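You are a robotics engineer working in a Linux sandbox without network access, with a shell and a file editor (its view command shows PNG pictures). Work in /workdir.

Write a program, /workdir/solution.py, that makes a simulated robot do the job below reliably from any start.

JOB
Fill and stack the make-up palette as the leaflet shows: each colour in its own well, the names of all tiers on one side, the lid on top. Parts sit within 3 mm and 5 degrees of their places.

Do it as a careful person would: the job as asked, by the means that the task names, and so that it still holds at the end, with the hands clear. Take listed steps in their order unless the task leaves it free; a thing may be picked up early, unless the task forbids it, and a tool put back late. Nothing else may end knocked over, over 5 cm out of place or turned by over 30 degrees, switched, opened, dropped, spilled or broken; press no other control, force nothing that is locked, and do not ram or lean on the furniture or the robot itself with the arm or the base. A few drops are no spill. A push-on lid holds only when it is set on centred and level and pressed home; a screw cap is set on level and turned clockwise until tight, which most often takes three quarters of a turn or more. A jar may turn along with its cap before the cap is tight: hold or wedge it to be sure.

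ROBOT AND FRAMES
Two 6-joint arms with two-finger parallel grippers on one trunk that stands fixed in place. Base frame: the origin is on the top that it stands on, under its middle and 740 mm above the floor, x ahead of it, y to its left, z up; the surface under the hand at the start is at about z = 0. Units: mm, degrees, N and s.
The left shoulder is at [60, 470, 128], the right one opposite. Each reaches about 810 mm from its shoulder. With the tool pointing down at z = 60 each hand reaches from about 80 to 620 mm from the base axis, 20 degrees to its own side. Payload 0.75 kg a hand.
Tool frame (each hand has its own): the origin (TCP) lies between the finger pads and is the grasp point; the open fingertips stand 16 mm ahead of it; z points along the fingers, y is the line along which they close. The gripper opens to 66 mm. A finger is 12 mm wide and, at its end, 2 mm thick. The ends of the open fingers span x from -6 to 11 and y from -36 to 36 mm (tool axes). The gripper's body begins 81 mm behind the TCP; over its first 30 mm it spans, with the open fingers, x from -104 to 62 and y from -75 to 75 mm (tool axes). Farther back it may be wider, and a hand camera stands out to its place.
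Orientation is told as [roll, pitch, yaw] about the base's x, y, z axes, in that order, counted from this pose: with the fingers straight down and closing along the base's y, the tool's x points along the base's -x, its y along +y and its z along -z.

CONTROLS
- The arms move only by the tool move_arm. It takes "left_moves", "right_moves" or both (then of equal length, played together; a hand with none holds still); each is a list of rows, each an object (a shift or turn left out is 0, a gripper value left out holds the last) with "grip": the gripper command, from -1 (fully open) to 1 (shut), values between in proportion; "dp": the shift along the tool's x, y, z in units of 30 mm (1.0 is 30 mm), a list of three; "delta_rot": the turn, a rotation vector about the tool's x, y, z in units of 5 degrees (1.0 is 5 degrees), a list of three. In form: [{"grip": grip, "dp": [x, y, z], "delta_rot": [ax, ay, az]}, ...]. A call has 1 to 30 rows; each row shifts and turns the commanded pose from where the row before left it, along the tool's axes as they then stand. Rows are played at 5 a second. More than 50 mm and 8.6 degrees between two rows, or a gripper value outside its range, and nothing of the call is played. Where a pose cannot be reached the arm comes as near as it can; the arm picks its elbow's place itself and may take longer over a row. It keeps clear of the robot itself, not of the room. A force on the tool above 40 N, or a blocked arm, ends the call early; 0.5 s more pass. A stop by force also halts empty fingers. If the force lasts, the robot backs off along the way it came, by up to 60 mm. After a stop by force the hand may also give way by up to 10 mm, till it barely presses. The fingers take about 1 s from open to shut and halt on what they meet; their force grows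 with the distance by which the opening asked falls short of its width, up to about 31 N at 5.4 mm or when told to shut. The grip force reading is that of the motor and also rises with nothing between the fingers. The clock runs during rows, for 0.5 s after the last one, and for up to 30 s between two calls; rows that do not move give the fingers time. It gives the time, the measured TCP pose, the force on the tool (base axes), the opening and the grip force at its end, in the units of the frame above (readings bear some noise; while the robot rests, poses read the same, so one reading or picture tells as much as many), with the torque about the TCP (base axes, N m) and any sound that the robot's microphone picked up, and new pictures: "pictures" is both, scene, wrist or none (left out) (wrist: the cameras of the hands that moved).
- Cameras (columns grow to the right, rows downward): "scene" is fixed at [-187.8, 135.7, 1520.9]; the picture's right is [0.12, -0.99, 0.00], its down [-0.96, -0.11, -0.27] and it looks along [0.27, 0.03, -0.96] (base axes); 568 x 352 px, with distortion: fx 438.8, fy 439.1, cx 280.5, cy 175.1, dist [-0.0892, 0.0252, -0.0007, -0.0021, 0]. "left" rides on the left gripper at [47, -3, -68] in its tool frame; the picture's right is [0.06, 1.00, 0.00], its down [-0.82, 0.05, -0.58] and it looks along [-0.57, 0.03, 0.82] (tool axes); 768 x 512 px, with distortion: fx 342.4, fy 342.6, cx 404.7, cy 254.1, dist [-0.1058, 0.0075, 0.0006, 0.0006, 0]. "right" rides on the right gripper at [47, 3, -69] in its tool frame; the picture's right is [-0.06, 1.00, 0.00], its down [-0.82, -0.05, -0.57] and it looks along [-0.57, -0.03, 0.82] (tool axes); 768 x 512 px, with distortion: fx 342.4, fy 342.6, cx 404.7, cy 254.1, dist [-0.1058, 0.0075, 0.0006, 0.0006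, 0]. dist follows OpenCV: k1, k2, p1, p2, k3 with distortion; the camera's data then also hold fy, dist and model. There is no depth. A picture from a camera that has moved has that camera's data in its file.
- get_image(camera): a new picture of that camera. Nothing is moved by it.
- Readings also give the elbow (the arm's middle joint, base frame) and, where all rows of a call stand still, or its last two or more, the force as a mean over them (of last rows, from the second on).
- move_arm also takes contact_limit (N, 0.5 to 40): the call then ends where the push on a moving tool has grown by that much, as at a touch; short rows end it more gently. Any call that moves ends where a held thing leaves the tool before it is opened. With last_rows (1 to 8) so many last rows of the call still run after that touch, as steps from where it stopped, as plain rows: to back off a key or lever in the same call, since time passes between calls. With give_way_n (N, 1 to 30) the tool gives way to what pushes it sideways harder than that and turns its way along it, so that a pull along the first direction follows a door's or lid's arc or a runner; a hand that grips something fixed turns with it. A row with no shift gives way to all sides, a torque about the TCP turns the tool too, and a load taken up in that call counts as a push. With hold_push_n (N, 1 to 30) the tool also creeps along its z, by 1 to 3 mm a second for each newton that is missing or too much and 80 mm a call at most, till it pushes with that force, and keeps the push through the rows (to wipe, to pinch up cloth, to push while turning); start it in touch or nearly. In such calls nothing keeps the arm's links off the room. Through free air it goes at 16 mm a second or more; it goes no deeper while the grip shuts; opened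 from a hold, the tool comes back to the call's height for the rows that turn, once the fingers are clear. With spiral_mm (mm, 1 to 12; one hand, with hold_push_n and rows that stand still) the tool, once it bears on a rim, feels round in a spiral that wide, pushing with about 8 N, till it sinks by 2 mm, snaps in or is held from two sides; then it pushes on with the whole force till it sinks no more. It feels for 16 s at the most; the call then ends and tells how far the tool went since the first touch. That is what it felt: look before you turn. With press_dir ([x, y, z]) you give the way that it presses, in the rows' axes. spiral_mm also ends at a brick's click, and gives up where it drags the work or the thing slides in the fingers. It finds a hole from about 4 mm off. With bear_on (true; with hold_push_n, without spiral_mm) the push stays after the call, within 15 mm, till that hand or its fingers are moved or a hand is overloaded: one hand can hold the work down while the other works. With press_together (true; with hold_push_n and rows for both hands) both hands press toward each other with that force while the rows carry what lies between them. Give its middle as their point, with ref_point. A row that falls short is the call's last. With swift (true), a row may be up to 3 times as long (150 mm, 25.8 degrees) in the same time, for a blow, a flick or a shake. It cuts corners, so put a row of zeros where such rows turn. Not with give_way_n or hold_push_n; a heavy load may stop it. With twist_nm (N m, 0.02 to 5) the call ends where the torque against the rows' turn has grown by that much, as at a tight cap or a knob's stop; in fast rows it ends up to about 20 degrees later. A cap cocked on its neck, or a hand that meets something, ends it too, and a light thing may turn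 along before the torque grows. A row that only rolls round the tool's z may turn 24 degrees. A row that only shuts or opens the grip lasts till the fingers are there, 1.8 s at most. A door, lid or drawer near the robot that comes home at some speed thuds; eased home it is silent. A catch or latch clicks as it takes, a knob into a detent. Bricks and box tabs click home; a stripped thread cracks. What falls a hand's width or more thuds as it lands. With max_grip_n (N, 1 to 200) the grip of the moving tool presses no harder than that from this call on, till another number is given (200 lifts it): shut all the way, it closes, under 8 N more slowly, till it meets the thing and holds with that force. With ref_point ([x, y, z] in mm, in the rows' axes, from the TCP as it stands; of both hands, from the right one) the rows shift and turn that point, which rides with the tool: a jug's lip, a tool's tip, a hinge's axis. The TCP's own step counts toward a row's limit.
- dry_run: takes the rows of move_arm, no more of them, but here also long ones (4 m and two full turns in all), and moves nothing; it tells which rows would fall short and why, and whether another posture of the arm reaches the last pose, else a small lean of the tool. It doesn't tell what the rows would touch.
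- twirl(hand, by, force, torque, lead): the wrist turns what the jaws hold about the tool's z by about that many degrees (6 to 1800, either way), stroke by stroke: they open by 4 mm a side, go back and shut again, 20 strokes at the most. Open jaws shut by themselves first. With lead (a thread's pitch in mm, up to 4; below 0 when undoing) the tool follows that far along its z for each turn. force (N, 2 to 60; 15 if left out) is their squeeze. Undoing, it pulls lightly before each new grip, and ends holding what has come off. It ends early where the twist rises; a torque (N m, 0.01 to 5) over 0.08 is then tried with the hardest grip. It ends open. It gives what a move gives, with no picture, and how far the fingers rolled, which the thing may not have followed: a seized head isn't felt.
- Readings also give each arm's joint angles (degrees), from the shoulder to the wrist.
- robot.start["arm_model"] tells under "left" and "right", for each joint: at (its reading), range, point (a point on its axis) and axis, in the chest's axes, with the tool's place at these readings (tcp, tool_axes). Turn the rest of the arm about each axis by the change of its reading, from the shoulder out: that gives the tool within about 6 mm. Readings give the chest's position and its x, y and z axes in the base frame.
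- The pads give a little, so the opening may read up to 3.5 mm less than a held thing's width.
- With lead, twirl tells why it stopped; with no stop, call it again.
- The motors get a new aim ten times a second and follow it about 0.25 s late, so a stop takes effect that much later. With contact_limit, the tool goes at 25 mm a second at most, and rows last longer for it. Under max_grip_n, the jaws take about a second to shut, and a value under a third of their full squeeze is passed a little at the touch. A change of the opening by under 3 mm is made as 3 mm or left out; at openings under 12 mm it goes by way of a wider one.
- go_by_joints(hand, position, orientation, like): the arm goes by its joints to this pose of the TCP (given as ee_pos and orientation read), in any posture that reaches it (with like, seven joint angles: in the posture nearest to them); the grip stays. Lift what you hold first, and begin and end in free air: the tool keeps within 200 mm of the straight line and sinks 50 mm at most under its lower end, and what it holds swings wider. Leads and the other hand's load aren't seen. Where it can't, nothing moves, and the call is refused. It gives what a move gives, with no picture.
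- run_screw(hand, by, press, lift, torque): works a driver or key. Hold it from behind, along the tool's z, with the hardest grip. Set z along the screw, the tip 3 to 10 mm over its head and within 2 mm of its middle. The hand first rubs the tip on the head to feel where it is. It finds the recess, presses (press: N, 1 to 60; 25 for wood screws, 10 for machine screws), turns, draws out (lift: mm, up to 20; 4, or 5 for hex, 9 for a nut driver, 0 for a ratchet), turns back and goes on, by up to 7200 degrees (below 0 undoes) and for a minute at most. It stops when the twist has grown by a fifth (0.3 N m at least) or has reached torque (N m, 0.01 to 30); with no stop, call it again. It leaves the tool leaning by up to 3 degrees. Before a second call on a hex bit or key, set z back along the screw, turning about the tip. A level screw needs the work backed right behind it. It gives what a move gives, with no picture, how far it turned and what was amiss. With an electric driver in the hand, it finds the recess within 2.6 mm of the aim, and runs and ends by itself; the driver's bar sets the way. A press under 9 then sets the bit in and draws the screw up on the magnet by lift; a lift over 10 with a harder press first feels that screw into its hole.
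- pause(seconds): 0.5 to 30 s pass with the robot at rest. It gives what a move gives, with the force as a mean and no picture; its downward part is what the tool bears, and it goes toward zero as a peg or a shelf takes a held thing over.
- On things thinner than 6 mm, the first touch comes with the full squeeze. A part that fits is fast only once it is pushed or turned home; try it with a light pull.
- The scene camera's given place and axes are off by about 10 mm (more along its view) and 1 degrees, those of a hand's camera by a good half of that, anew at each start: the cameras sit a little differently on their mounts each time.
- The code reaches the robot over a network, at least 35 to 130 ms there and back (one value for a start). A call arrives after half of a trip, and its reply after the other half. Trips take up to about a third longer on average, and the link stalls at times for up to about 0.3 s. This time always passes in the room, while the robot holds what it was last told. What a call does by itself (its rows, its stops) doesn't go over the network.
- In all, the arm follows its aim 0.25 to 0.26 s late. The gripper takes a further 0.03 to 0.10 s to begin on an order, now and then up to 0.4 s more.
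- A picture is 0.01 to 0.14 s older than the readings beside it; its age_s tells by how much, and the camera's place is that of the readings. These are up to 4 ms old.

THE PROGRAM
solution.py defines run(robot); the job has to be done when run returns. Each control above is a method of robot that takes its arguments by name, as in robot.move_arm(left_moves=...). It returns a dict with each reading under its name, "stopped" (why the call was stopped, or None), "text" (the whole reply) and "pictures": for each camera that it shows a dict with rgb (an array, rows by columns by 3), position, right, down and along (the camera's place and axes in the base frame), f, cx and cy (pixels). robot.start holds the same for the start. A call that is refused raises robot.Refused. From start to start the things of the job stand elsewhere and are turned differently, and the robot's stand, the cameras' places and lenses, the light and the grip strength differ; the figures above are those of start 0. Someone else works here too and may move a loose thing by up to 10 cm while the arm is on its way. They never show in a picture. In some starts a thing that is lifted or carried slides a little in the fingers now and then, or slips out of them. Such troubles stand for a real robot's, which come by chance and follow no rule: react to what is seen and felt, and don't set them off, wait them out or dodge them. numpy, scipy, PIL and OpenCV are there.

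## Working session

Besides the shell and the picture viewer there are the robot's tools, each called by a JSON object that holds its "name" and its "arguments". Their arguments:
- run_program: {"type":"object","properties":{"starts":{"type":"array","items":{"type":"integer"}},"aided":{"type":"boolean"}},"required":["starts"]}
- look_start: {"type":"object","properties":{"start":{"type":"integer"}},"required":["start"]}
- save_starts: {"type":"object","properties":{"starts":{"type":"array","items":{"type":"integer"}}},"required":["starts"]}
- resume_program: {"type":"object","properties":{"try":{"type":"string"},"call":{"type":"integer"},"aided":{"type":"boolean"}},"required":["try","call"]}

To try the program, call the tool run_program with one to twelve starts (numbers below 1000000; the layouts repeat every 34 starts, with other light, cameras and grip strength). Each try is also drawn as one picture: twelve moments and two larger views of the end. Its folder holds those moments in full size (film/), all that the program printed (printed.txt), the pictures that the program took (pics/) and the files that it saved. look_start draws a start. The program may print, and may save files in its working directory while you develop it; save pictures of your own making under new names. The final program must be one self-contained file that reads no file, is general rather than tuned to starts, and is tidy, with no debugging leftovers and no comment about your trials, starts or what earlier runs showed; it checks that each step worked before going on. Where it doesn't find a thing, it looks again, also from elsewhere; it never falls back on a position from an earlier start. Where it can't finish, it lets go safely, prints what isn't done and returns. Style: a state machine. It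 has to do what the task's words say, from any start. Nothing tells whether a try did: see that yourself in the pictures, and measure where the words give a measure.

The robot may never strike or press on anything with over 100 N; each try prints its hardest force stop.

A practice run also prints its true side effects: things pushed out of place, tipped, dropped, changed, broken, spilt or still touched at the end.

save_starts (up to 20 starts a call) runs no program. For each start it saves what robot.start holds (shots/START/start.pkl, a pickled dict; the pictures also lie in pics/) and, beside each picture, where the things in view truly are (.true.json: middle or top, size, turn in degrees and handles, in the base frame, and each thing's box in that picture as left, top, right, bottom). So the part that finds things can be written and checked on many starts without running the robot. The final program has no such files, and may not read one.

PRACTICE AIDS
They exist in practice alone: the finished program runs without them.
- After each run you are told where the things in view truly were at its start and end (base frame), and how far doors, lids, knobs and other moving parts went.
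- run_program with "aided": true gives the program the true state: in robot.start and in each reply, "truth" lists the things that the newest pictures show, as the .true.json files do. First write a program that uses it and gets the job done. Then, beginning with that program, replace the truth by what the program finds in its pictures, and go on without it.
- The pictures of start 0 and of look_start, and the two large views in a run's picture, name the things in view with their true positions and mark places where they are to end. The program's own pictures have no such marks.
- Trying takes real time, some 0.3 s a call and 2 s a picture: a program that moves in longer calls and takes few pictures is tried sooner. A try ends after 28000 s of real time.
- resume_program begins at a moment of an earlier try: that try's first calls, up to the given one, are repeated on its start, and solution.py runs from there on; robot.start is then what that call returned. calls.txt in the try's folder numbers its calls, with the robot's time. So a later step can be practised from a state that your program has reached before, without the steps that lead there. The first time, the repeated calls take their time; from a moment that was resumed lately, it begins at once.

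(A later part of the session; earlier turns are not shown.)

```bash
cd /workdir && sed -n '/^class Job/,$p' solution.py | head -420
```

```text
class Job:
    """The state machine. Each state is a method that returns the next state, or None at the end."""

    def __init__(self, robot):
        self.robot = robot
        self.arms = [Arm(robot, hand) for hand in SIDE]
        self.arm = self.arms[0]                 # the arm at work; the other one is parked
        self.views, self.table, self.planner = [], None, None
        self.name, self.plan = "base", None
        self.held = None                        # the pose of the part in the fingers, in the tool's frame
        self.gripped = None                     # the picture that shows it so
        self.missing, self.named = set(), set()
        self.setbacks = Counter()

    def run(self):
        state = self.survey
        while state:
            if self.setbacks[self.name] >= 2 * PATIENCE:
                state = self.finish
            try:
                state = state()
            except (Blocked, self.robot.Refused, ValueError, cv2.error) as reason:
                self.setback(f"{state.__name__} ended early ({reason})")
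                state = self.recover if state != self.finish else None
        undone = [name for name in PALETTE if not self.table or name not in self.table.seated]
        print("Not in place: " + ", ".join(undone) if undone else "The palette is filled and closed.")

    def setback(self, what):
        self.setbacks[self.name] += 1
        if self.planner:
            self.planner.failed.append((self.name, self.arm.tool))
        print(f"{self.name}: {what}")

    # Moves and measures that several states share.

    @property
    def shape(self):
        return shape_of(self.name)

    @property
    def width(self):
        return width_across(self.name, self.plan.turn)

    @property
    def goal(self):
        """Where the part in the fingers is to go."""
        return (self.table.seat(self.name) if self.plan.spot is None else self.plan.spot) @ rot(2, self.plan.end_turn)

    def above_goal(self, height):
        return shift(*self.plan.dodge, height) @ self.goal @ inv(self.held)

    def roomy(self, tool):
        """The tool pose nearest to this one that is well off the leaflet, the pole and the arm's foot."""
        for centre, radius in berths(self.arm.hand):
            out = tool[:2, 3] - centre
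            tool = shift(*out * max(radius / length(out) - 1, 0)) @ tool
        return shift(min(self.table.front - 110 - tool[0, 3], 0)) @ tool

    def route(self, end):
        """Tool poses that lead to end above all parts, by way of places where the hand has room to turn."""
        start, poses = self.arm.tool, [end]
        turn = length(turn_of(inv(start) @ end))
        if self.table and (apart(start, end) > 25 or turn > 20):
            above = [shift(z=max(self.table.height + 40 - pose[2, 3], 0)) @ pose for pose in (start, end)]
            detour = [self.roomy(pose) for pose in above] if apart(start, end) > 100 or turn > 20 else []
            for pose in (above[1], *detour[::-1], above[0]):
                if min(np.abs(pose - other).max() for other in (start, poses[0])) > 2:
                    poses.insert(0, pose)
        return poses

    def park(self):
        self.arm.go(*self.route(lookout(self.arm.hand, *PARKED)), opening=FULL_OPENING)

    def look_from(self, arm, tool):
        if arm is not self.arm:
            self.park()
            self.arm = arm
        return arm.go(*self.route(tool), picture=True, opening=FULL_OPENING)

    def holding(self):
        return self.width - 4 < self.arm.opening < self.width + 2

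    def fingertips(self):
        """How high the lowest corner of the fingertips stands over the underside of the part that they hold."""
        corners = [(x, side * self.width / 2, TIP) for x in FINGER_EDGE[1:3, 0] for side in (-1, 1)]
        return carry(inv(self.held), corners)[:, 2].min()

    def hindrance(self, tool):
        """The cost of a tool pose with the part in the fingers."""
        room = self.table.from_fixtures(carry(tool @ self.held, self.shape.outline())).min()
        return strain(self.arm, tool) + crowding(self.table, [tool], [self.width], [self.name])[0] + max(15 - room, 0) ** 2 / 5

    def follow_held(self, view):
        """Measures the part in the fingers anew; tells whether it can still be seated as it is held."""
        share = 1.0
        if looks_shifted(self.gripped, view, self.shape, self.held):
            held, share = fit_held(view, self.shape, self.held, self.plan.turn)
            if share > 0.35:
                self.held, self.gripped = held, view
        if share > 0.35 and self.holding() and (self.shape in SLABS or self.fingertips() > 1.5):
            return True
        self.setback("it does not sit well in the fingers")
        return False

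    def sight_palette(self, view, pose):
        """Measures the palette past the part at this pose; it counts as missing till it is seen again."""
        top = self.table.slabs[-1]
        there = self.table.sight([view], top, [(self.shape, pose)])
        self.missing = self.missing - {top} if there else self.missing | {top}
        return there

    def flaw(self, view):
        """How far a picture shows the part off its seat, where 1 is too far, and the part's pose."""
        slab = self.shape in SLABS
        if not slab and not self.sight_palette(view, self.goal):
            return np.inf, self.goal
        doubt = (3.0, 2.0) if slab else (0.8, 6.0 if self.shape in PANS else 2.0)
        pose, share = self.table.fit([view], self.name, self.goal, 4.0, *doubt)
        top = self.shape.outline(z=self.shape.size[2])
        miss = carry(pose, top) - carry(self.goal, top)
        flaw = max(miss[:, 2].max() / (2.4 if self.shape is ROUND else 2.9), length(miss[:, :2].mean(0)) / (4.0 if slab else 2.4))
        return (flaw, pose) if share > 0.5 else (np.inf, self.goal)

    def let_go(self):
        self.arm.grip(min(self.width + 12, FULL_OPENING))
        self.held = None
        self.arm.rise(4, self.shape.size[2] + 2)

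    # The states.

    def survey(self):
        """Both hands look at the table from many sides, which also tells how the arms truly stand."""
        for self.arm in self.arms:
            self.arm.anchor()
            self.park()
        aside = np.array([4, -10, 10, 10, 0, 0]) * self.setbacks[self.name]
        for self.arm in self.arms:
            self.views += [self.arm.go(lookout(self.arm.hand, *row + aside), picture=True) for row in SURVEY]
            self.park()
        if not calibrate(self.arms, self.views):
            self.setback("the pictures of the table do not agree")
            return self.survey if self.setbacks[self.name] < 3 else None
        self.table = Table(self.views)
        self.planner = Planner(self.arms, self.table)
        self.missing, self.views = set(PALETTE) - set(self.table.poses), []
        return self.choose

    def choose(self):
        """Takes up the next part of the leaflet, once it and the palette are known."""
        todo = [name for name in PALETTE if name not in self.table.seated]
        if not todo:
            return self.finish
        for self.name in (self.table.slabs[-1], todo[0]):
            if self.setbacks[self.name] >= PATIENCE:
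                return self.finish
            if self.name in self.missing:
                return self.search
            if self.shape.wells and self.name not in self.named:
                return self.read_name
        self.arm.anchor()
        return self.make_room if self.shape in SLABS else self.prepare

    def make_room(self):
        """Before the palette grows higher, moves away the parts that it would hem in."""
        for name in list(PALETTE)[list(PALETTE).index(self.name) + 1:]:
            if name in self.missing and self.setbacks[name] < 3:
                self.name = name
                return self.search
            if self.setbacks[name] < 3 and (plan := self.planner.to_safety(name)):
                self.name, self.plan = name, plan
                return self.approach
        return self.prepare

    def prepare(self):
        """Picks the arm and the grasp."""
        self.plan = self.planner.to_seat(self.name)
        if self.plan.cost == np.inf:
            self.setback("it cannot be gripped where it is thought to be")
            self.missing.add(self.name)
            return self.choose
        return self.approach

    def lose(self, name):
        self.setback(f"the {name} is not where it was")
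        self.missing.add(name)
        return self.choose

    def search(self):
        """Looks round the place where a part was last seen, then all over the table."""
        stands, views, before = [], [], self.table.poses.get(self.name)
        if before is not None:
            for yaw in np.roll((0, 90, 180, 270), self.setbacks[self.name] - 1):
                stands += self.planner.vantage(self.name, before[:3, 3], 150, yaw + np.array([0, -30, 30]), (0, -15))
        aside = np.array([4, -10, 10, 10, 0, 0]) * (1 + self.setbacks[self.name] % 3)
        stands += [(arm, lookout(arm.hand, *row + aside)) for arm in self.arms for row in SURVEY]
        for arm, tool in stands:
            views = views[-3:] + [self.look_from(arm, tool)]
            self.table.note_pans(views[-1:], but=self.name)
            enough = views[-1:] if self.shape in PANS else views if len(views) > 1 else []
            if enough and self.table.find(enough, self.name):
                self.missing.remove(self.name)
                if before is None or abs(wrap(yaw_of(before) - yaw_of(self.table.poses[self.name]))) > 30:
                    self.named.discard(self.name)
                return self.choose
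        self.setbacks[self.name] += PATIENCE // 2
        self.setback("it is nowhere to be seen")
        return self.choose

    def read_name(self):
        """Looks at a tier's long sides till it is plain which of them bears the name."""
        sides = []
        for turn in (0, 180):
            side = self.table.poses[self.name] @ rot(2, turn) @ shift(0, -self.shape.size[1] / 2, SHOULDER / 2)
            yaws = yaw_of(side) + 90 + np.array([0, -25, 25, -45, 45])
            sides += [(turn, *stand) for stand in self.planner.vantage(self.name, side[:3, 3], 85, yaws, (-15, -5, -25))]
        strengths = {}
        for turn, arm, tool in sorted(sides, key=lambda side: side[1] is not self.arm):
            view = self.look_from(arm, tool)
            if not self.table.sight([view], self.name):
                return self.lose(self.name)
            strengths[turn] = lettering(view, self.table.poses[self.name] @ rot(2, turn))
            if strengths[turn] > LEGIBLE:
                break
        if not strengths:
            self.setback("its sides cannot be seen")
            return self.finish
        turn = max((0, 180), key=lambda turn: strengths.get(turn, LEGIBLE / 2))
        self.table.put(self.name, self.table.poses[self.name] @ rot(2, turn))
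        self.named.add(self.name)
        return self.choose

    def approach(self):
        """Hovers over the part and makes sure that it and its neighbours lie as planned."""
        name, table, before = self.name, self.table, self.table.poses[self.name]
        target = upright(before) @ self.plan.grasp
        crowded = crowding(table, [target], [self.width + 14], [name])[0]
        hover = self.plan.arm.over(target, HOVER)
        views = [self.look_from(self.plan.arm, hover @ shift(y=45))] if before[2, 3] >= RAISED else []
        views.append(self.look_from(self.plan.arm, hover))
        table.note_pans(views, but=name)
        if not table.sight(views, name):
            return self.lose(name)
        if crowding(table, [target], [self.width + 14], [name])[0] > crowded + 3:
            self.setback("its neighbours have moved")
            return self.choose
        return self.grasp

    def grasp(self):
        """Takes a last look from just above the part, goes down and grips it."""
        arm, name, table = self.arm, self.name, self.table
        above = arm.over(upright(table.poses[name]) @ self.plan.grasp, 24)
        if not table.sight([arm.go(above, picture=True, opening=min(self.width + 16, FULL_OPENING))], name):
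            return self.lose(name)
        pose = table.poses[name]
        target = upright(pose) @ self.plan.grasp
        arm.go(target)
        for _ in range(2):
            if abs(arm.tool[2, 3] - target[2, 3]) > 1.8:
                arm.go(shift(z=0.25 * (arm.tool[2, 3] - target[2, 3])) @ target)
        if arm.tool[2, 3] < target[2, 3] + 5:
            view = arm.grip(0, self.shape.force, picture=True)
            aside = carry(inv(view.tool) @ pose, [0, 0, GRIP_HEIGHT])[1]
            centred = shift(*-aside * view.tool[:3, 1]) @ pose
            pose, share = table.fit([view], name, centred, 4.0, 0.7, 1.0 + tilt_of(pose) + abs(self.plan.lean[1]) / 3)
            self.held, self.gripped = inv(view.tool) @ pose, view
            if self.holding() and share > 0.35:
                table.poses[name] = pose
                return self.inspect
        self.setback("the fingers did not get it")
        self.let_go()
        return self.choose

    def inspect(self):
        """Makes sure that the fingers have the right part, and have it at the right height."""
        name, table, pose = self.name, self.table, self.table.poses[self.name]
        other = table.pan_in_hand(self.arm.view, name, pose) if self.shape in PANS else name
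        if other != name:
            self.let_go()
            table.poses[other] = pose
            self.missing.discard(other)
            return self.lose(name)
        if pose[2, 3] < RAISED and not 2.5 < self.fingertips() < min(self.shape.size[2] - 3, 10) and self.setbacks[name] % 3 < 2:
            self.setback("the fingers are not at the right height")
            self.let_go()
            return self.grasp
        return self.lift

    def lift(self):
        """Lifts the part and takes it over its goal."""
        self.arm.rise(4, 30)
        if self.plan.spot is not None:
            self.arm.go(*self.route(self.above_goal(30)))
            return self.lower
        return self.align

    def align(self):
        """Measures the palette and the part in the fingers in the same picture."""
        arm, hover, below = self.arm, self.above_goal(32), self.table.slabs[-1]
        across, beside = hover[:3, 1], (self.width + 66) / 2
        stands = []
        for ahead, aside in itertools.product((-50, 0, 40, 80), (0, -beside, beside, -beside - 20, beside + 20)):
            tool = shift(*ahead * np.cross([0, 0, 1], across) + aside * across) @ hover
            blindness = self.table.blindness(arm.view.moved_to(tool), below, [(self.shape, tool @ self.held)])
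            stands.append((blindness + self.hindrance(tool) + self.planner.bad_luck(self.name, tool) + apart(tool, hover) / 30, tool))
        tools = (tool for cost, tool in sorted(stands, key=lambda stand: stand[0]) if cost < np.inf and arm.clears(tool))
        for tool in itertools.islice(tools, 3):
            view = arm.go(*self.route(tool), picture=True)
            if not self.follow_held(view):
                return self.put_back
            if self.sight_palette(view, view.tool @ self.held):
                return self.lower
            self.planner.failed.append((self.name, tool))
        self.lose(below)
        return self.put_back

    def lower(self):
        """Lines the part up just above its goal, then sets it straight down."""
        arm, outline, seating = self.arm, self.shape.outline(), self.plan.spot is None
        arm.go(self.above_goal(32))
        view = arm.go(self.above_goal(13), picture=seating)
        if seating and not self.follow_held(view):
            return self.put_back
        for height in (11, 10, 9, 8):
            miss = length((carry(arm.tool @ self.held, outline) - carry(self.goal, outline))[:, :2] - self.plan.dodge).max()
            if miss < (3.0 if not seating else 1.5 if self.shape in SLABS else 1.0):
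                break
            arm.go(self.above_goal(height))
        depth = DEPTH if seating and self.shape not in SLABS else 0.0
        rest, home = max(depth - self.fingertips(), 0.0), self.above_goal(0)[2, 3]
        with suppress(Blocked):
            for push in (0.5, 3.0, 6.0):
                arm.go(self.above_goal(rest - push), contact_limit=25)
                if arm.tool[2, 3] < home + rest + 1.2:
                    break
        stuck, barred = arm.tool[2, 3] > home + 3.6, seating and arm.tool[2, 3] > home + 6.5
        if depth:
            held, share = fit_held(arm.look(), self.shape, self.held, self.plan.turn)
            points = carry(arm.tool @ held, outline)
            swing = (points - carry(arm.tool @ self.held, outline))[:, 2]
            caught = np.ptp(swing) > max(2.0, 0.05 * self.shape.size[0])
            if share > 0.35 and caught:
                downhill = (swing.mean() - swing) @ points[:, :2]
                self.plan.dodge += 0.6 * downhill / length(downhill)
            if share > 0.35 and (caught or swing.mean() > 3.0):
                self.held, self.gripped, stuck = held, arm.view, True
        if barred or stuck and self.setbacks[self.name] % 3 < 2:
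            self.setback("it does not go down")
            regrip = seating and (self.setbacks[self.name] % 3 == 0 or tilt_of(self.plan.grasp @ self.held) > 12)
            return self.put_back if regrip else self.lift
        return self.release

    def put_back(self):
        """Returns the part to where it was taken from or, if that was not the bare table, to a free spot."""
        self.arm.grip(0, self.shape.force)
        if not self.holding():
            return self.recover
        spot = upright(self.table.poses[self.name])
        if spot[2, 3] >= RAISED:
            spots = [free @ rot(2, turn) for free in self.planner.free_spots(self.name, 6) for turn in range(0, 360, self.shape.step)]
            spot = min(spots, key=lambda free: self.hindrance(free @ inv(self.held)), default=spot)
        self.plan.spot, self.plan.end_turn = spot, 0
        return self.lift

    def release(self):
        self.table.poses[self.name] = self.goal
        self.let_go()
        return self.check if self.plan.spot is None else self.choose

    def check(self):
        """Looks whether the part sits down in its place, from three sides if that is in doubt."""
        name, table = self.name, self.table
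        looks = [self.flaw(self.arm.rise(32, picture=True, opening=FULL_OPENING))]
        if looks[0][0] > 0.75:
            top, yaw = carry(self.goal, [0, 0, self.shape.size[2]]), yaw_of(self.arm.tool @ POINTING_DOWN)
            for turn in (50, -50):
                for stand in self.planner.vantage(name, top, 65, yaw + turn * np.array([1, 0.5, 1.5, 2, 3]), (0, -10, 10)):
                    looks.append(self.flaw(self.look_from(*stand)))
        flaw, pose = sorted(looks, key=lambda look: look[0])[len(looks) // 2]
        if flaw < (1.0 if self.setbacks[name] < 4 else 1.2):
            table.seated.append(name)
            table.put(table.slabs[-1], upright(pose) if self.shape in SLABS else table.poses[table.slabs[-1]])
        else:
            self.setback("it does not sit in its place")
            table.poses[name] = shift(z=2.0) @ pose
        return self.choose

    def recover(self):
        """Goes on after a move that ended early, or after the part has left the fingers."""
        if not self.table:
            return self.survey if self.setbacks[self.name] < 3 else None
        if self.held is not None:
            self.arm.grip(0, self.shape.force)
            if self.holding():
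                return self.put_back
            self.table.poses[self.name] = upright(self.arm.tool @ self.held, 0.0)
            self.held = None
            self.lose(self.name)
        self.arm.rise(4, 40)
        return self.choose

    def finish(self):
        """Sets down what the fingers may still hold, and takes the hand away."""
        if self.held is not None:
            with suppress(Blocked):
                self.arm.go(upright(self.arm.tool @ self.held, 0.0) @ inv(self.held), contact_limit=20)
            self.let_go()
        self.park()


def run(robot):
    Job(robot).run()
```

{"name": "run_program", "arguments": {"starts": [225,226,227,228,229,230,231,232,233,234,235,236]}}

```text
start 225: the program ran to its end; ended at 894 s after 436 calls; force stops 0; side effects: none; picture: runs/043_start225/film.png
truly, at the start (base frame, mm): palette base middle [256.0, 77.0, 11.0], turned -87.0 degrees; pink blush pan middle [451.0, 388.0, 5.0], turned 141.0 degrees; beige blush pan middle [433.0, 243.0, 5.0], turned 179.0 degrees; orange blush pan middle [88.0, 283.0, 5.0], turned 89.0 degrees; pink palette tier middle [225.0, 402.0, 11.0], turned -87.0 degrees; cream eyeshadow pan middle [378.0, -34.0, 6.0], turned 55.0 degrees; yellow eyeshadow pan middle [336.0, 94.0, 6.0], turned -137.0 degrees; orange eyeshadow pan middle [374.0, 483.0, 6.0], turned -90.0 degrees; red eyeshadow pan middle [397.0, 161.0, 6.0], turned -174.0 degrees; brown eyeshadow pan middle [180.0, 20.0, 6.0], turned 84.0 degrees; teal palette tier middle [305.0, 360.0, 11.0], turned -90.0 degrees; silver eyeshadow pan middle [446.0, -50.0, 6.0], turned -27.0 degrees; green eyeshadow pan middle [397.0, 302.0, 6.0], turned 98.0 degrees; blue eyeshadow pan middle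 [345.0, 171.0, 6.0], turned 49.0 degrees; purple eyeshadow pan middle [157.0, 178.0, 6.0], turned 97.0 degrees; black eyeshadow pan middle [128.0, 115.0, 6.0], turned -109.0 degrees
truly, at the end (base frame, mm): palette base middle [255.0, 77.0, 11.0], turned -87.0 degrees; pink palette tier middle [256.0, 77.0, 27.0], turned -87.0 degrees; teal palette tier middle [256.0, 77.0, 43.0], turned -87.0 degrees; white palette tier middle [256.0, 78.0, 59.0], turned -87.0 degrees; eyeshadow applicator middle [259.0, 31.0, 69.0], turned 93.0 degrees; eyeshadow applicator middle [254.0, 125.0, 69.0], turned -87.0 degrees; palette lid middle [256.0, 78.0, 72.0], turned 93.0 degrees; face tissues box middle [650.0, -480.0, 60.0], turned -81.0 degrees; pen pot middle [650.0, 680.0, 50.0], turned -99.0 degrees
beige blush: it does not go down
black pan: it does not go down
The palette is filled and closed.

start 226: the program ran to its end; ended at 1012 s after 438 calls; force stops 0; side effects: none; picture: runs/043_start226/film.png
truly, at the start (base frame, mm): palette base middle [257.0, 172.0, 11.0], turned 13.0 degrees; pink blush pan middle [347.0, 35.0, 5.0], turned -27.0 degrees; beige blush pan middle [402.0, 157.0, 5.0], turned -174.0 degrees; orange blush pan middle [433.0, 220.0, 5.0], turned 11.0 degrees; pink palette tier middle [228.0, 409.0, 11.0], turned -97.0 degrees; cream eyeshadow pan middle [471.0, 72.0, 6.0], turned -84.0 degrees; yellow eyeshadow pan middle [504.0, -80.0, 6.0], turned -121.0 degrees; orange eyeshadow pan middle [441.0, 294.0, 6.0], turned -174.0 degrees; red eyeshadow pan middle [267.0, 25.0, 6.0], turned -163.0 degrees; brown eyeshadow pan middle [447.0, 421.0, 6.0], turned -50.0 degrees; teal palette tier middle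 [355.0, 345.0, 11.0], turned -91.0 degrees; silver eyeshadow pan middle [252.0, -208.0, 6.0], turned 121.0 degrees; green eyeshadow pan middle [554.0, 369.0, 6.0], turned -54.0 degrees; blue eyeshadow pan middle [513.0, 241.0, 6.0], turned 164.0 degrees; purple eyeshadow pan middle [151.0, 271.0, 6.0], turned 171.0 degrees; black eyeshadow pan middle [81.0, -96.0, 6.0], turned -28.0 degrees
truly, at the end (base frame, mm): palette base middle [257.0, 172.0, 11.0], turned 13.0 degrees; pink palette tier middle [258.0, 171.0, 27.0], turned 13.0 degrees; teal palette tier middle [258.0, 171.0, 43.0], turned 13.0 degrees; white palette tier middle [259.0, 170.0, 59.0], turned 13.0 degrees; palette lid middle [258.0, 170.0, 72.0], turned -167.0 degrees; face tissues box middle [700.0, -480.0, 60.0], turned -81.0 degrees
first applicator: it does not go down
The palette is filled and closed.

start 227: the program ran to its end; ended at 1130 s after 508 calls; force stops 1, the hardest at 40 N; side effects: none; picture: runs/043_start227/film.png
truly, at the start (base frame, mm): palette base middle [332.0, 48.0, 11.0], turned 102.0 degrees; pink blush pan middle [224.0, -27.0, 5.0], turned -105.0 degrees; beige blush pan middle [515.0, 317.0, 5.0], turned 14.0 degrees; orange blush pan middle [432.0, 443.0, 5.0], turned -12.0 degrees; pink palette tier middle [138.0, 286.0, 11.0], turned 173.0 degrees; cream eyeshadow pan middle [222.0, 39.0, 6.0], turned -85.0 degrees; yellow eyeshadow pan middle [527.0, 83.0, 6.0], turned -105.0 degrees; orange eyeshadow pan middle [497.0, 393.0, 6.0], turned 97.0 degrees; red eyeshadow pan middle [207.0, 125.0, 6.0], turned 57.0 degrees; brown eyeshadow pan middle [116.0, 69.0, 6.0], turned 167.0 degrees; teal palette tier middle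 [355.0, 353.0, 11.0], turned -86.0 degrees; silver eyeshadow pan middle [63.0, -94.0, 6.0], turned -33.0 degrees; green eyeshadow pan middle [256.0, 423.0, 6.0], turned 123.0 degrees; blue eyeshadow pan middle [430.0, 325.0, 6.0], turned -101.0 degrees; purple eyeshadow pan middle [435.0, 281.0, 6.0], turned -90.0 degrees; black eyeshadow pan middle [464.0, 232.0, 6.0], turned -132.0 degrees
truly, at the end (base frame, mm): palette base middle [334.0, 45.0, 11.0], turned 102.0 degrees; pink palette tier middle [333.0, 45.0, 27.0], turned 102.0 degrees; teal palette tier middle [333.0, 45.0, 43.0], turned 102.0 degrees; white palette tier middle [333.0, 44.0, 59.0], turned 102.0 degrees; eyeshadow applicator middle [323.0, 91.0, 69.0], turned 102.0 degrees; eyeshadow applicator middle [342.0, -2.0, 69.0], turned -78.0 degrees; palette lid middle [332.0, 43.0, 72.0], turned 102.0 degrees; face tissues box middle [700.0, -530.0, 60.0], turned -81.0 degrees
pink blush: lift ended early (stopped in row 6 (right hand): the held thing left the tool; the commanded pose is now the measured one)
pink blush: the pink blush is not where it was
pink tier: the pink tier is not where it was
pink tier: lift ended early (stopped in row 6 (left hand): the held thing left the tool; the commanded pose is now the measured one)
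pink tier: the pink tier is not where it was
cream pan: the fingers are not at the right height
cream pan: inspect ended early (stopped in row 2 (right hand): the force on the tool passed its limit at 40 N (the readings are from after the stop); the commanded pose is now the measured one)
cream pan: the cream pan is not where it was
cream pan: it does not go down
orange pan: it does not go down
brown pan: it does not go down
silver pan: the fingers are not at the right height
blue pan: align ended early (stopped in row 27 (left hand): the held thing left the tool; the commanded pose is now the measured one)
blue pan: the blue pan is not where it was
lid: align ended early (stopped in row 5 (right hand): the held thing left the tool; the commanded pose is now the measured one)
lid: the lid is not where it was
The palette is filled and closed.

start 228: the program did not end by itself; ended at 125 s after 38 calls; force stops 0; side effects: none; picture: runs/043_start228/film.png
truly, at the start (base frame, mm): palette base middle [203.0, 74.0, 11.0], turned 179.0 degrees; pink blush pan middle [497.0, -79.0, 5.0], turned -75.0 degrees; beige blush pan middle [577.0, 273.0, 5.0], turned -81.0 degrees; orange blush pan middle [490.0, 55.0, 5.0], turned -51.0 degrees; pink palette tier middle [104.0, 223.0, 11.0], turned 52.0 degrees; cream eyeshadow pan middle [291.0, -149.0, 6.0], turned 97.0 degrees; yellow eyeshadow pan middle [435.0, -239.0, 6.0], turned 58.0 degrees; orange eyeshadow pan middle [501.0, 146.0, 6.0], turned -4.0 degrees; red eyeshadow pan middle [426.0, -91.0, 6.0], turned 81.0 degrees; brown eyeshadow pan middle [314.0, -65.0, 6.0], turned -1.0 degrees; teal palette tier middle [401.0, 238.0, 11.0], turned -75.0 degrees; silver eyeshadow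 pan middle [612.0, -285.0, 6.0], turned 117.0 degrees; green eyeshadow pan middle [527.0, 220.0, 6.0], turned -5.0 degrees; blue eyeshadow pan middle [392.0, 37.0, 6.0], turned 71.0 degrees; purple eyeshadow pan middle [525.0, 342.0, 6.0], turned 2.0 degrees; black eyeshadow pan middle [196.0, -134.0, 6.0], turned -112.0 degrees
truly, at the end (base frame, mm): palette base middle [203.0, 74.0, 11.0], turned 179.0 degrees; pink blush pan middle [497.0, -79.0, 5.0], turned -75.0 degrees; beige blush pan middle [577.0, 273.0, 5.0], turned -81.0 degrees; orange blush pan middle [490.0, 55.0, 5.0], turned -51.0 degrees; pink palette tier middle [104.0, 223.0, 11.0], turned 52.0 degrees; cream eyeshadow pan middle [291.0, -149.0, 6.0], turned 97.0 degrees; yellow eyeshadow pan middle [435.0, -239.0, 6.0], turned 58.0 degrees; orange eyeshadow pan middle [501.0, 146.0, 6.0], turned -4.0 degrees; red eyeshadow pan middle [426.0, -91.0, 6.0], turned 81.0 degrees; brown eyeshadow pan middle [314.0, -65.0, 6.0], turned -1.0 degrees; teal palette tier middle [401.0, 238.0, 11.0], turned -75.0 degrees; silver eyeshadow pan middle [612.0, -285.0, 6.0], turned 117.0 degrees; green eyeshadow pan middle [527.0, 220.0, 6.0], turned -5.0 degrees; blue eyeshadow pan middle [392.0, 37.0, 6.0], turned 71.0 degrees; purple eyeshadow pan middle [525.0, 342.0, 6.0], turned 2.0 degrees; black eyeshadow pan middle [196.0, -134.0, 6.0], turned -112.0 degrees

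start 229: the program ran to its end; ended at 937 s after 362 calls; force stops 0; side effects: none; picture: runs/043_start229/film.png
truly, at the start (base frame, mm): palette base middle [226.0, -33.0, 11.0], turned 28.0 degrees; pink blush pan middle [466.0, -284.0, 5.0], turned -55.0 degrees; beige blush pan middle [518.0, 23.0, 5.0], turned 95.0 degrees; orange blush pan middle [532.0, 142.0, 5.0], turned 87.0 degrees; pink palette tier middle [81.0, 182.0, 11.0], turned -43.0 degrees; cream eyeshadow pan middle [448.0, 285.0, 6.0], turned -152.0 degrees; yellow eyeshadow pan middle [429.0, -139.0, 6.0], turned -103.0 degrees; orange eyeshadow pan middle [400.0, 19.0, 6.0], turned 48.0 degrees; red eyeshadow pan middle [490.0, -224.0, 6.0], turned 87.0 degrees; brown eyeshadow pan middle [470.0, 192.0, 6.0], turned 107.0 degrees; teal palette tier middle [315.0, 196.0, 11.0], turned -108.0 degrees; silver eyeshadow pan middle [516.0, -378.0, 6.0], turned -19.0 degrees; green eyeshadow pan middle [412.0, 92.0, 6.0], turned -65.0 degrees; blue eyeshadow pan middle [169.0, -145.0, 6.0], turned 53.0 degrees; purple eyeshadow pan middle [410.0, 210.0, 6.0], turned 58.0 degrees; black eyeshadow pan middle [235.0, -181.0, 6.0], turned 155.0 degrees
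truly, at the end (base frame, mm): palette base middle [226.0, -33.0, 11.0], turned 28.0 degrees; pink palette tier middle [227.0, -33.0, 27.0], turned 28.0 degrees; teal palette tier middle [227.0, -33.0, 43.0], turned 28.0 degrees; green eyeshadow pan middle [195.0, -51.0, 54.0], turned 163.0 degrees; blue eyeshadow pan middle [228.0, -34.0, 54.0], turned 14.0 degrees; purple eyeshadow pan middle [260.0, -16.0, 54.0], turned -89.0 degrees; black eyeshadow pan middle [292.0, 1.0, 54.0], turned 166.0 degrees; white palette tier middle [228.0, -34.0, 59.0], turned 28.0 degrees; eyeshadow applicator middle [186.0, -56.0, 69.0], turned 28.0 degrees; palette lid middle [228.0, -34.0, 72.0], turned 28.0 degrees; pen pot middle [700.0, 530.0, 50.0], turned -99.0 degrees
yellow pan: it does not go down
The palette is filled and closed.

start 230: the program ran to its end; ended at 1086 s after 402 calls; force stops 0; side effects: none; picture: runs/043_start230/film.png
truly, at the start (base frame, mm): palette base middle [329.0, 58.0, 11.0], turned -88.0 degrees; pink blush pan middle [435.0, -109.0, 5.0], turned -16.0 degrees; beige blush pan middle [430.0, 232.0, 5.0], turned -168.0 degrees; orange blush pan middle [424.0, 325.0, 5.0], turned 118.0 degrees; pink palette tier middle [95.0, 221.0, 11.0], turned 1.0 degrees; cream eyeshadow pan middle [208.0, 17.0, 6.0], turned 27.0 degrees; yellow eyeshadow pan middle [512.0, -70.0, 6.0], turned -138.0 degrees; orange eyeshadow pan middle [443.0, 440.0, 6.0], turned -172.0 degrees; red eyeshadow pan middle [518.0, 53.0, 6.0], turned 113.0 degrees; brown eyeshadow pan middle [134.0, -45.0, 6.0], turned -31.0 degrees; teal palette tier middle [305.0, 306.0, 11.0], turned -108.0 degrees; silver eyeshadow pan middle [495.0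, -131.0, 6.0], turned -4.0 degrees; green eyeshadow pan middle [241.0, 68.0, 6.0], turned 30.0 degrees; blue eyeshadow pan middle [454.0, 79.0, 6.0], turned -134.0 degrees; purple eyeshadow pan middle [206.0, 134.0, 6.0], turned 119.0 degrees; black eyeshadow pan middle [405.0, -288.0, 6.0], turned -51.0 degrees
truly, at the end (base frame, mm): palette base middle [329.0, 58.0, 11.0], turned -88.0 degrees; pink palette tier middle [329.0, 57.0, 27.0], turned -88.0 degrees; teal palette tier middle [329.0, 57.0, 43.0], turned -88.0 degrees; white palette tier middle [329.0, 57.0, 59.0], turned -88.0 degrees; eyeshadow applicator middle [327.0, 104.0, 69.0], turned -88.0 degrees; palette lid middle [329.0, 57.0, 72.0], turned 92.0 degrees; face tissues box middle [700.0, -530.0, 60.0], turned -81.0 degrees
pink blush: it does not go down
pink blush: it does not go down
cream pan: the cream pan is not where it was
The palette is filled and closed.

start 231: the program ran to its end; ended at 959 s after 408 calls; force stops 0; side effects: none; picture: runs/043_start231/film.png
truly, at the start (base frame, mm): palette base middle [308.0, -49.0, 11.0], turned -94.0 degrees; pink blush pan middle [412.0, -45.0, 5.0], turned -109.0 degrees; beige blush pan middle [423.0, -234.0, 5.0], turned 82.0 degrees; orange blush pan middle [383.0, -122.0, 5.0], turned 80.0 degrees; pink palette tier middle [203.0, 262.0, 11.0], turned -64.0 degrees; cream eyeshadow pan middle [233.0, 23.0, 6.0], turned 22.0 degrees; yellow eyeshadow pan middle [184.0, -129.0, 6.0], turned -78.0 degrees; orange eyeshadow pan middle [468.0, 62.0, 6.0], turned -24.0 degrees; red eyeshadow pan middle [505.0, -125.0, 6.0], turned -152.0 degrees; brown eyeshadow pan middle [239.0, -60.0, 6.0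], turned 139.0 degrees; teal palette tier middle [379.0, 193.0, 11.0], turned -103.0 degrees; silver eyeshadow pan middle [383.0, -472.0, 6.0], turned -42.0 degrees; green eyeshadow pan middle [330.0, 393.0, 6.0], turned 177.0 degrees; blue eyeshadow pan middle [520.0, -296.0, 6.0], turned -3.0 degrees; purple eyeshadow pan middle [560.0, 184.0, 6.0], turned -54.0 degrees; black eyeshadow pan middle [457.0, -353.0, 6.0], turned -96.0 degrees
truly, at the end (base frame, mm): palette base middle [308.0, -49.0, 11.0], turned -94.0 degrees; pink palette tier middle [308.0, -48.0, 27.0], turned -94.0 degrees; teal palette tier middle [307.0, -48.0, 43.0], turned -94.0 degrees; silver eyeshadow pan middle [313.0, 25.0, 54.0], turned 34.0 degrees; green eyeshadow pan middle [310.0, -12.0, 54.0], turned -130.0 degrees; blue eyeshadow pan middle [308.0, -48.0, 54.0], turned 102.0 degrees; purple eyeshadow pan middle [305.0, -85.0, 54.0], turned -66.0 degrees; white palette tier middle [307.0, -48.0, 59.0], turned -94.0 degrees; palette lid middle [307.0, -47.0, 72.0], turned -94.0 degrees; face tissues box middle [700.0, -630.0, 60.0], turned -81.0 degrees; pen pot middle [700.0, 530.0, 50.0], turned -99.0 degrees
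pink blush: it does not go down
orange blush: the orange blush is not where it was
The palette is filled and closed.

start 232: the program ran to its end; ended at 955 s after 406 calls; force stops 0; side effects: none; picture: runs/043_start232/film.png
truly, at the start (base frame, mm): palette base middle [265.0, -64.0, 11.0], turned 1.0 degrees; pink blush pan middle [539.0, -209.0, 5.0], turned 128.0 degrees; beige blush pan middle [470.0, -40.0, 5.0], turned -43.0 degrees; orange blush pan middle [452.0, 107.0, 5.0], turned 165.0 degrees; pink palette tier middle [224.0, 150.0, 11.0], turned 132.0 degrees; cream eyeshadow pan middle [460.0, 264.0, 6.0], turned -84.0 degrees; yellow eyeshadow pan middle [491.0, -133.0, 6.0], turned -102.0 degrees; orange eyeshadow pan middle [488.0, 321.0, 6.0], turned 148.0 degrees; red eyeshadow pan middle [530.0, 261.0, 6.0], turned 2.0 degrees; brown eyeshadow pan middle [315.0, 23.0, 6.0], turned -31.0 degrees; teal palette tier middle [373.0, 298.0, 11.0], turned 85.0 degrees; silver eyeshadow pan middle [499.0, -373.0, 6.0], turned -67.0 degrees; green eyeshadow pan middle [165.0, 314.0, 6.0], turned 1.0 degrees; blue eyeshadow pan middle [383.0, 147.0, 6.0], turned -146.0 degrees; purple eyeshadow pan middle [618.0, 332.0, 6.0], turned 170.0 degrees; black eyeshadow pan middle [287.0, -136.0, 6.0], turned -170.0 degrees
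truly, at the end (base frame, mm): palette base middle [265.0, -64.0, 11.0], turned 1.0 degrees; pink palette tier middle [265.0, -64.0, 27.0], turned 1.0 degrees; white palette tier middle [265.0, -64.0, 59.0], turned 1.0 degrees; eyeshadow applicator middle [218.0, -65.0, 69.0], turned 1.0 degrees; palette lid middle [266.0, -63.0, 72.0], turned -179.0 degrees; face tissues box middle [700.0, -530.0, 60.0], turned -81.0 degrees
red pan: it does not go down
red pan: it does not go down
first applicator: the fingers are not at the right height
The palette is filled and closed.

start 233: the program ran to its end; ended at 1001 s after 497 calls; force stops 0; side effects: none; picture: runs/043_start233/film.png
truly, at the start (base frame, mm): palette base middle [324.0, -65.0, 11.0], turned 8.0 degrees; pink blush pan middle [510.0, -185.0, 5.0], turned -119.0 degrees; beige blush pan middle [483.0, 58.0, 5.0], turned 108.0 degrees; orange blush pan middle [515.0, 224.0, 5.0], turned -40.0 degrees; pink palette tier middle [206.0, 241.0, 11.0], turned -152.0 degrees; cream eyeshadow pan middle [179.0, -55.0, 6.0], turned -13.0 degrees; yellow eyeshadow pan middle [440.0, -161.0, 6.0], turned 72.0 degrees; orange eyeshadow pan middle [364.0, 34.0, 6.0], turned 73.0 degrees; red eyeshadow pan middle [415.0, 25.0, 6.0], turned -103.0 degrees; brown eyeshadow pan middle [293.0, -163.0, 6.0], turned 42.0 degrees; teal palette tier middle [386.0, 209.0, 11.0], turned 104.0 degrees; silver eyeshadow pan middle [477.0, -256.0, 6.0], turned 4.0 degrees; green eyeshadow pan middle [177.0, 108.0, 6.0], turned 33.0 degrees; blue eyeshadow pan middle [233.0, -202.0, 6.0], turned -94.0 degrees; purple eyeshadow pan middle [495.0, 150.0, 6.0], turned -133.0 degrees; black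 eyeshadow pan middle [473.0, -330.0, 6.0], turned -39.0 degrees
truly, at the end (base frame, mm): palette base middle [324.0, -65.0, 11.0], turned 8.0 degrees; pink palette tier middle [324.0, -64.0, 27.0], turned 8.0 degrees; teal palette tier middle [324.0, -64.0, 43.0], turned 8.0 degrees; silver eyeshadow pan middle [252.0, -75.0, 54.0], turned -162.0 degrees; green eyeshadow pan middle [287.0, -69.0, 54.0], turned -38.0 degrees; blue eyeshadow pan middle [324.0, -64.0, 54.0], turned -144.0 degrees; purple eyeshadow pan middle [360.0, -59.0, 54.0], turned -99.0 degrees; white palette tier middle [323.0, -64.0, 59.0], turned 8.0 degrees; eyeshadow applicator middle [277.0, -70.0, 69.0], turned -172.0 degrees; palette lid middle [324.0, -64.0, 72.0], turned -172.0 degrees; face tissues box middle [700.0, -630.0, 60.0], turned -81.0 degrees
brown pan: it does not go down
silver pan: it does not go down
silver pan: it does not go down
The palette is filled and closed.

start 234: the program ran to its end; ended at 1323 s after 632 calls; force stops 0; side effects: none; picture: runs/043_start234/film.png
truly, at the start (base frame, mm): palette base middle [172.0, 224.0, 11.0], turned 157.0 degrees; pink blush pan middle [415.0, 18.0, 5.0], turned 109.0 degrees; beige blush pan middle [306.0, -58.0, 5.0], turned 105.0 degrees; orange blush pan middle [492.0, 296.0, 5.0], turned -80.0 degrees; pink palette tier middle [456.0, 471.0, 11.0], turned 72.0 degrees; cream eyeshadow pan middle [481.0, -114.0, 6.0], turned -126.0 degrees; yellow eyeshadow pan middle [525.0, -315.0, 6.0], turned -20.0 degrees; orange eyeshadow pan middle [400.0, 155.0, 6.0], turned 24.0 degrees; red eyeshadow pan middle [510.0, -195.0, 6.0], turned 140.0 degrees; brown eyeshadow pan middle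 [419.0, 97.0, 6.0], turned 82.0 degrees; teal palette tier middle [342.0, 348.0, 11.0], turned -85.0 degrees; silver eyeshadow pan middle [518.0, -250.0, 6.0], turned 16.0 degrees; green eyeshadow pan middle [181.0, 48.0, 6.0], turned -17.0 degrees; blue eyeshadow pan middle [460.0, 192.0, 6.0], turned 161.0 degrees; purple eyeshadow pan middle [314.0, 108.0, 6.0], turned -119.0 degrees; black eyeshadow pan middle [137.0, -6.0, 6.0], turned -170.0 degrees
truly, at the end (base frame, mm): palette base middle [172.0, 224.0, 11.0], turned 157.0 degrees; pink palette tier middle [173.0, 225.0, 27.0], turned 157.0 degrees; teal palette tier middle [174.0, 225.0, 43.0], turned 157.0 degrees; white palette tier middle [174.0, 225.0, 59.0], turned 157.0 degrees; palette lid middle [175.0, 225.0, 72.0], turned -23.0 degrees; face tissues box middle [700.0, -530.0, 60.0], turned -81.0 degrees
cream pan: lift ended early (stopped in row 6 (right hand): the held thing left the tool; the commanded pose is now the measured one)
cream pan: the cream pan is not where it was
cream pan: the fingers did not get it
cream pan: the fingers are not at the right height
cream pan: it does not go down
white tier: lift ended early (stopped in row 7 (left hand): the held thing left the tool; the commanded pose is now the measured one)
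white tier: the white tier is not where it was
second applicator: the fingers are not at the right height
The palette is filled and closed.

start 235: the program ran to its end; ended at 991 s after 417 calls; force stops 0; side effects: none; picture: runs/043_start235/film.png
truly, at the start (base frame, mm): palette base middle [325.0, 100.0, 11.0], turned -90.0 degrees; pink blush pan middle [302.0, -46.0, 5.0], turned 93.0 degrees; beige blush pan middle [483.0, 70.0, 5.0], turned 98.0 degrees; orange blush pan middle [509.0, 358.0, 5.0], turned -53.0 degrees; pink palette tier middle [234.0, 323.0, 11.0], turned -86.0 degrees; cream eyeshadow pan middle [433.0, 373.0, 6.0], turned -109.0 degrees; yellow eyeshadow pan middle [292.0, -120.0, 6.0], turned -46.0 degrees; orange eyeshadow pan middle [466.0, 164.0, 6.0], turned -66.0 degrees; red eyeshadow pan middle [410.0, 39.0, 6.0], turned -106.0 degrees; brown eyeshadow pan middle [606.0, 381.0, 6.0], turned 93.0 degrees; teal palette tier middle [366.0, 373.0, 11.0], turned 89.0 degrees; silver eyeshadow pan middle [389.0, -162.0, 6.0], turned 98.0 degrees; green eyeshadow pan middle [211.0, 103.0, 6.0], turned 168.0 degrees; blue eyeshadow pan middle [243.0, 181.0, 6.0], turned -127.0 degrees; purple eyeshadow pan middle [400.0, 236.0, 6.0], turned -152.0 degrees; black eyeshadow pan middle [428.0, 89.0, 6.0], turned -20.0 degrees
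truly, at the end (base frame, mm): palette base middle [324.0, 100.0, 11.0], turned -90.0 degrees; pink palette tier middle [325.0, 100.0, 27.0], turned -90.0 degrees; teal palette tier middle [325.0, 100.0, 43.0], turned -90.0 degrees; white palette tier middle [325.0, 99.0, 59.0], turned -90.0 degrees; eyeshadow applicator middle [326.0, 52.0, 69.0], turned 90.0 degrees; eyeshadow applicator middle [325.0, 146.0, 69.0], turned -90.0 degrees; palette lid middle [325.0, 99.0, 72.0], turned 90.0 degrees; face tissues box middle [700.0, -480.0, 60.0], turned -81.0 degrees
pink blush: align ended early (stopped in row 20 (left hand): the held thing left the tool; the commanded pose is now the measured one)
pink blush: the pink blush is not where it was
beige blush: it does not go down
The palette is filled and closed.

start 236: the program ran to its end; ended at 946 s after 417 calls; force stops 0; side effects: none; picture: runs/043_start236/film.png
truly, at the start (base frame, mm): palette base middle [325.0, 50.0, 11.0], turned -90.0 degrees; pink blush pan middle [429.0, 277.0, 5.0], turned 79.0 degrees; beige blush pan middle [179.0, 54.0, 5.0], turned 75.0 degrees; orange blush pan middle [434.0, 178.0, 5.0], turned 73.0 degrees; pink palette tier middle [238.0, 305.0, 11.0], turned -75.0 degrees; cream eyeshadow pan middle [220.0, 162.0, 6.0], turned 170.0 degrees; yellow eyeshadow pan middle [415.0, -52.0, 6.0], turned -13.0 degrees; orange eyeshadow pan middle [458.0, 413.0, 6.0], turned -72.0 degrees; red eyeshadow pan middle [362.0, -88.0, 6.0], turned 26.0 degrees; brown eyeshadow pan middle [255.0, 109.0, 6.0], turned 154.0 degrees; teal palette tier middle [340.0, 328.0, 11.0], turned -86.0 degrees; silver eyeshadow pan middle [601.0, -258.0, 6.0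], turned -21.0 degrees; green eyeshadow pan middle [421.0, 79.0, 6.0], turned -50.0 degrees; blue eyeshadow pan middle [401.0, -156.0, 6.0], turned 149.0 degrees; purple eyeshadow pan middle [607.0, 314.0, 6.0], turned -173.0 degrees; black eyeshadow pan middle [452.0, -315.0, 6.0], turned -66.0 degrees
truly, at the end (base frame, mm): palette base middle [325.0, 50.0, 11.0], turned -90.0 degrees; pink palette tier middle [325.0, 50.0, 27.0], turned -90.0 degrees; teal palette tier middle [326.0, 50.0, 43.0], turned -90.0 degrees; silver eyeshadow pan middle [325.0, 123.0, 54.0], turned 23.0 degrees; green eyeshadow pan middle [326.0, 87.0, 54.0], turned 45.0 degrees; blue eyeshadow pan middle [326.0, 50.0, 54.0], turned 2.0 degrees; purple eyeshadow pan middle [326.0, 13.0, 54.0], turned 147.0 degrees; white palette tier middle [326.0, 50.0, 59.0], turned -90.0 degrees; eyeshadow applicator middle [326.0, 3.0, 69.0], turned -89.0 degrees; eyeshadow applicator middle [325.0, 97.0, 69.0], turned -90.0 degrees; palette lid middle [326.0, 50.0, 72.0], turned 90.0 degrees; face tissues box middle [700.0, -530.0, 60.0], turned -81.0 degrees
red pan: it does not go down
The palette is filled and closed.
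```

```bash
cd /workdir; ls runs/043_start228; cat runs/043_start228/printed.txt | tail -20; tail -12 runs/043_start228/calls.txt | cut -c1-220; ls runs/043_start228/pics | tail -5; ls -la --time-style=full-iso runs/043_start228 runs/043_start228/pics | tail -30
```

```text
calls.txt
film
film.png
pics
printed.txt
solution.py
27 87.3 s move_arm
28 90.3 s move_arm
29 93.2 s move_arm
30 96.8 s move_arm
31 100.1 s move_arm
32 103.5 s move_arm
33 107.1 s move_arm
34 110.6 s move_arm
35 114.2 s move_arm
36 117.1 s move_arm
37 120.8 s move_arm
38 124.8 s move_arm
051_right.png
052_right.json
052_right.png
054_right.json
054_right.png
-rw-r--r-- 1 agent agent    272 1970-01-01 00:00:00.000000000 +0000 033_right.json
-rw-r--r-- 1 agent agent 464576 1970-01-01 00:00:00.000000000 +0000 033_right.png
-rw-r--r-- 1 agent agent    275 1970-01-01 00:00:00.000000000 +0000 034_right.json
-rw-r--r-- 1 agent agent 481450 1970-01-01 00:00:00.000000000 +0000 034_right.png
-rw-r--r-- 1 agent agent    272 1970-01-01 00:00:00.000000000 +0000 036_right.json
-rw-r--r-- 1 agent agent 473801 1970-01-01 00:00:00.000000000 +0000 036_right.png
-rw-r--r-- 1 agent agent    272 1970-01-01 00:00:00.000000000 +0000 037_right.json
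-rw-r--r-- 1 agent agent 491385 1970-01-01 00:00:00.000000000 +0000 037_right.png
-rw-r--r-- 1 agent agent    269 1970-01-01 00:00:00.000000000 +0000 039_right.json
-rw-r--r-- 1 agent agent 521412 1970-01-01 00:00:00.000000000 +0000 039_right.png
-rw-r--r-- 1 agent agent    274 1970-01-01 00:00:00.000000000 +0000 040_right.json
-rw-r--r-- 1 agent agent 475421 1970-01-01 00:00:00.000000000 +0000 040_right.png
-rw-r--r-- 1 agent agent    277 1970-01-01 00:00:00.000000000 +0000 042_right.json
-rw-r--r-- 1 agent agent 505054 1970-01-01 00:00:00.000000000 +0000 042_right.png
-rw-r--r-- 1 agent agent    277 1970-01-01 00:00:00.000000000 +0000 043_right.json
-rw-r--r-- 1 agent agent 466866 1970-01-01 00:00:00.000000000 +0000 043_right.png
-rw-r--r-- 1 agent agent    274 1970-01-01 00:00:00.000000000 +0000 045_right.json
-rw-r--r-- 1 agent agent 487932 1970-01-01 00:00:00.000000000 +0000 045_right.png
-rw-r--r-- 1 agent agent    278 1970-01-01 00:00:00.000000000 +0000 046_right.json
-rw-r--r-- 1 agent agent 503159 1970-01-01 00:00:00.000000000 +0000 046_right.png
-rw-r--r-- 1 agent agent    277 1970-01-01 00:00:00.000000000 +0000 048_right.json
-rw-r--r-- 1 agent agent 484960 1970-01-01 00:00:00.000000000 +0000 048_right.png
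-rw-r--r-- 1 agent agent    278 1970-01-01 00:00:00.000000000 +0000 049_right.json
-rw-r--r-- 1 agent agent 476031 1970-01-01 00:00:00.000000000 +0000 049_right.png
-rw-r--r-- 1 agent agent    275 1970-01-01 00:00:00.000000000 +0000 051_right.json
-rw-r--r-- 1 agent agent 496337 1970-01-01 00:00:00.000000000 +0000 051_right.png
-rw-r--r-- 1 agent agent    275 1970-01-01 00:00:00.000000000 +0000 052_right.json
-rw-r--r-- 1 agent agent 486665 1970-01-01 00:00:00.000000000 +0000 052_right.png
-rw-r--r-- 1 agent agent    273 1970-01-01 00:00:00.000000000 +0000 054_right.json
-rw-r--r-- 1 agent agent 498912 1970-01-01 00:00:00.000000000 +0000 054_right.png
```

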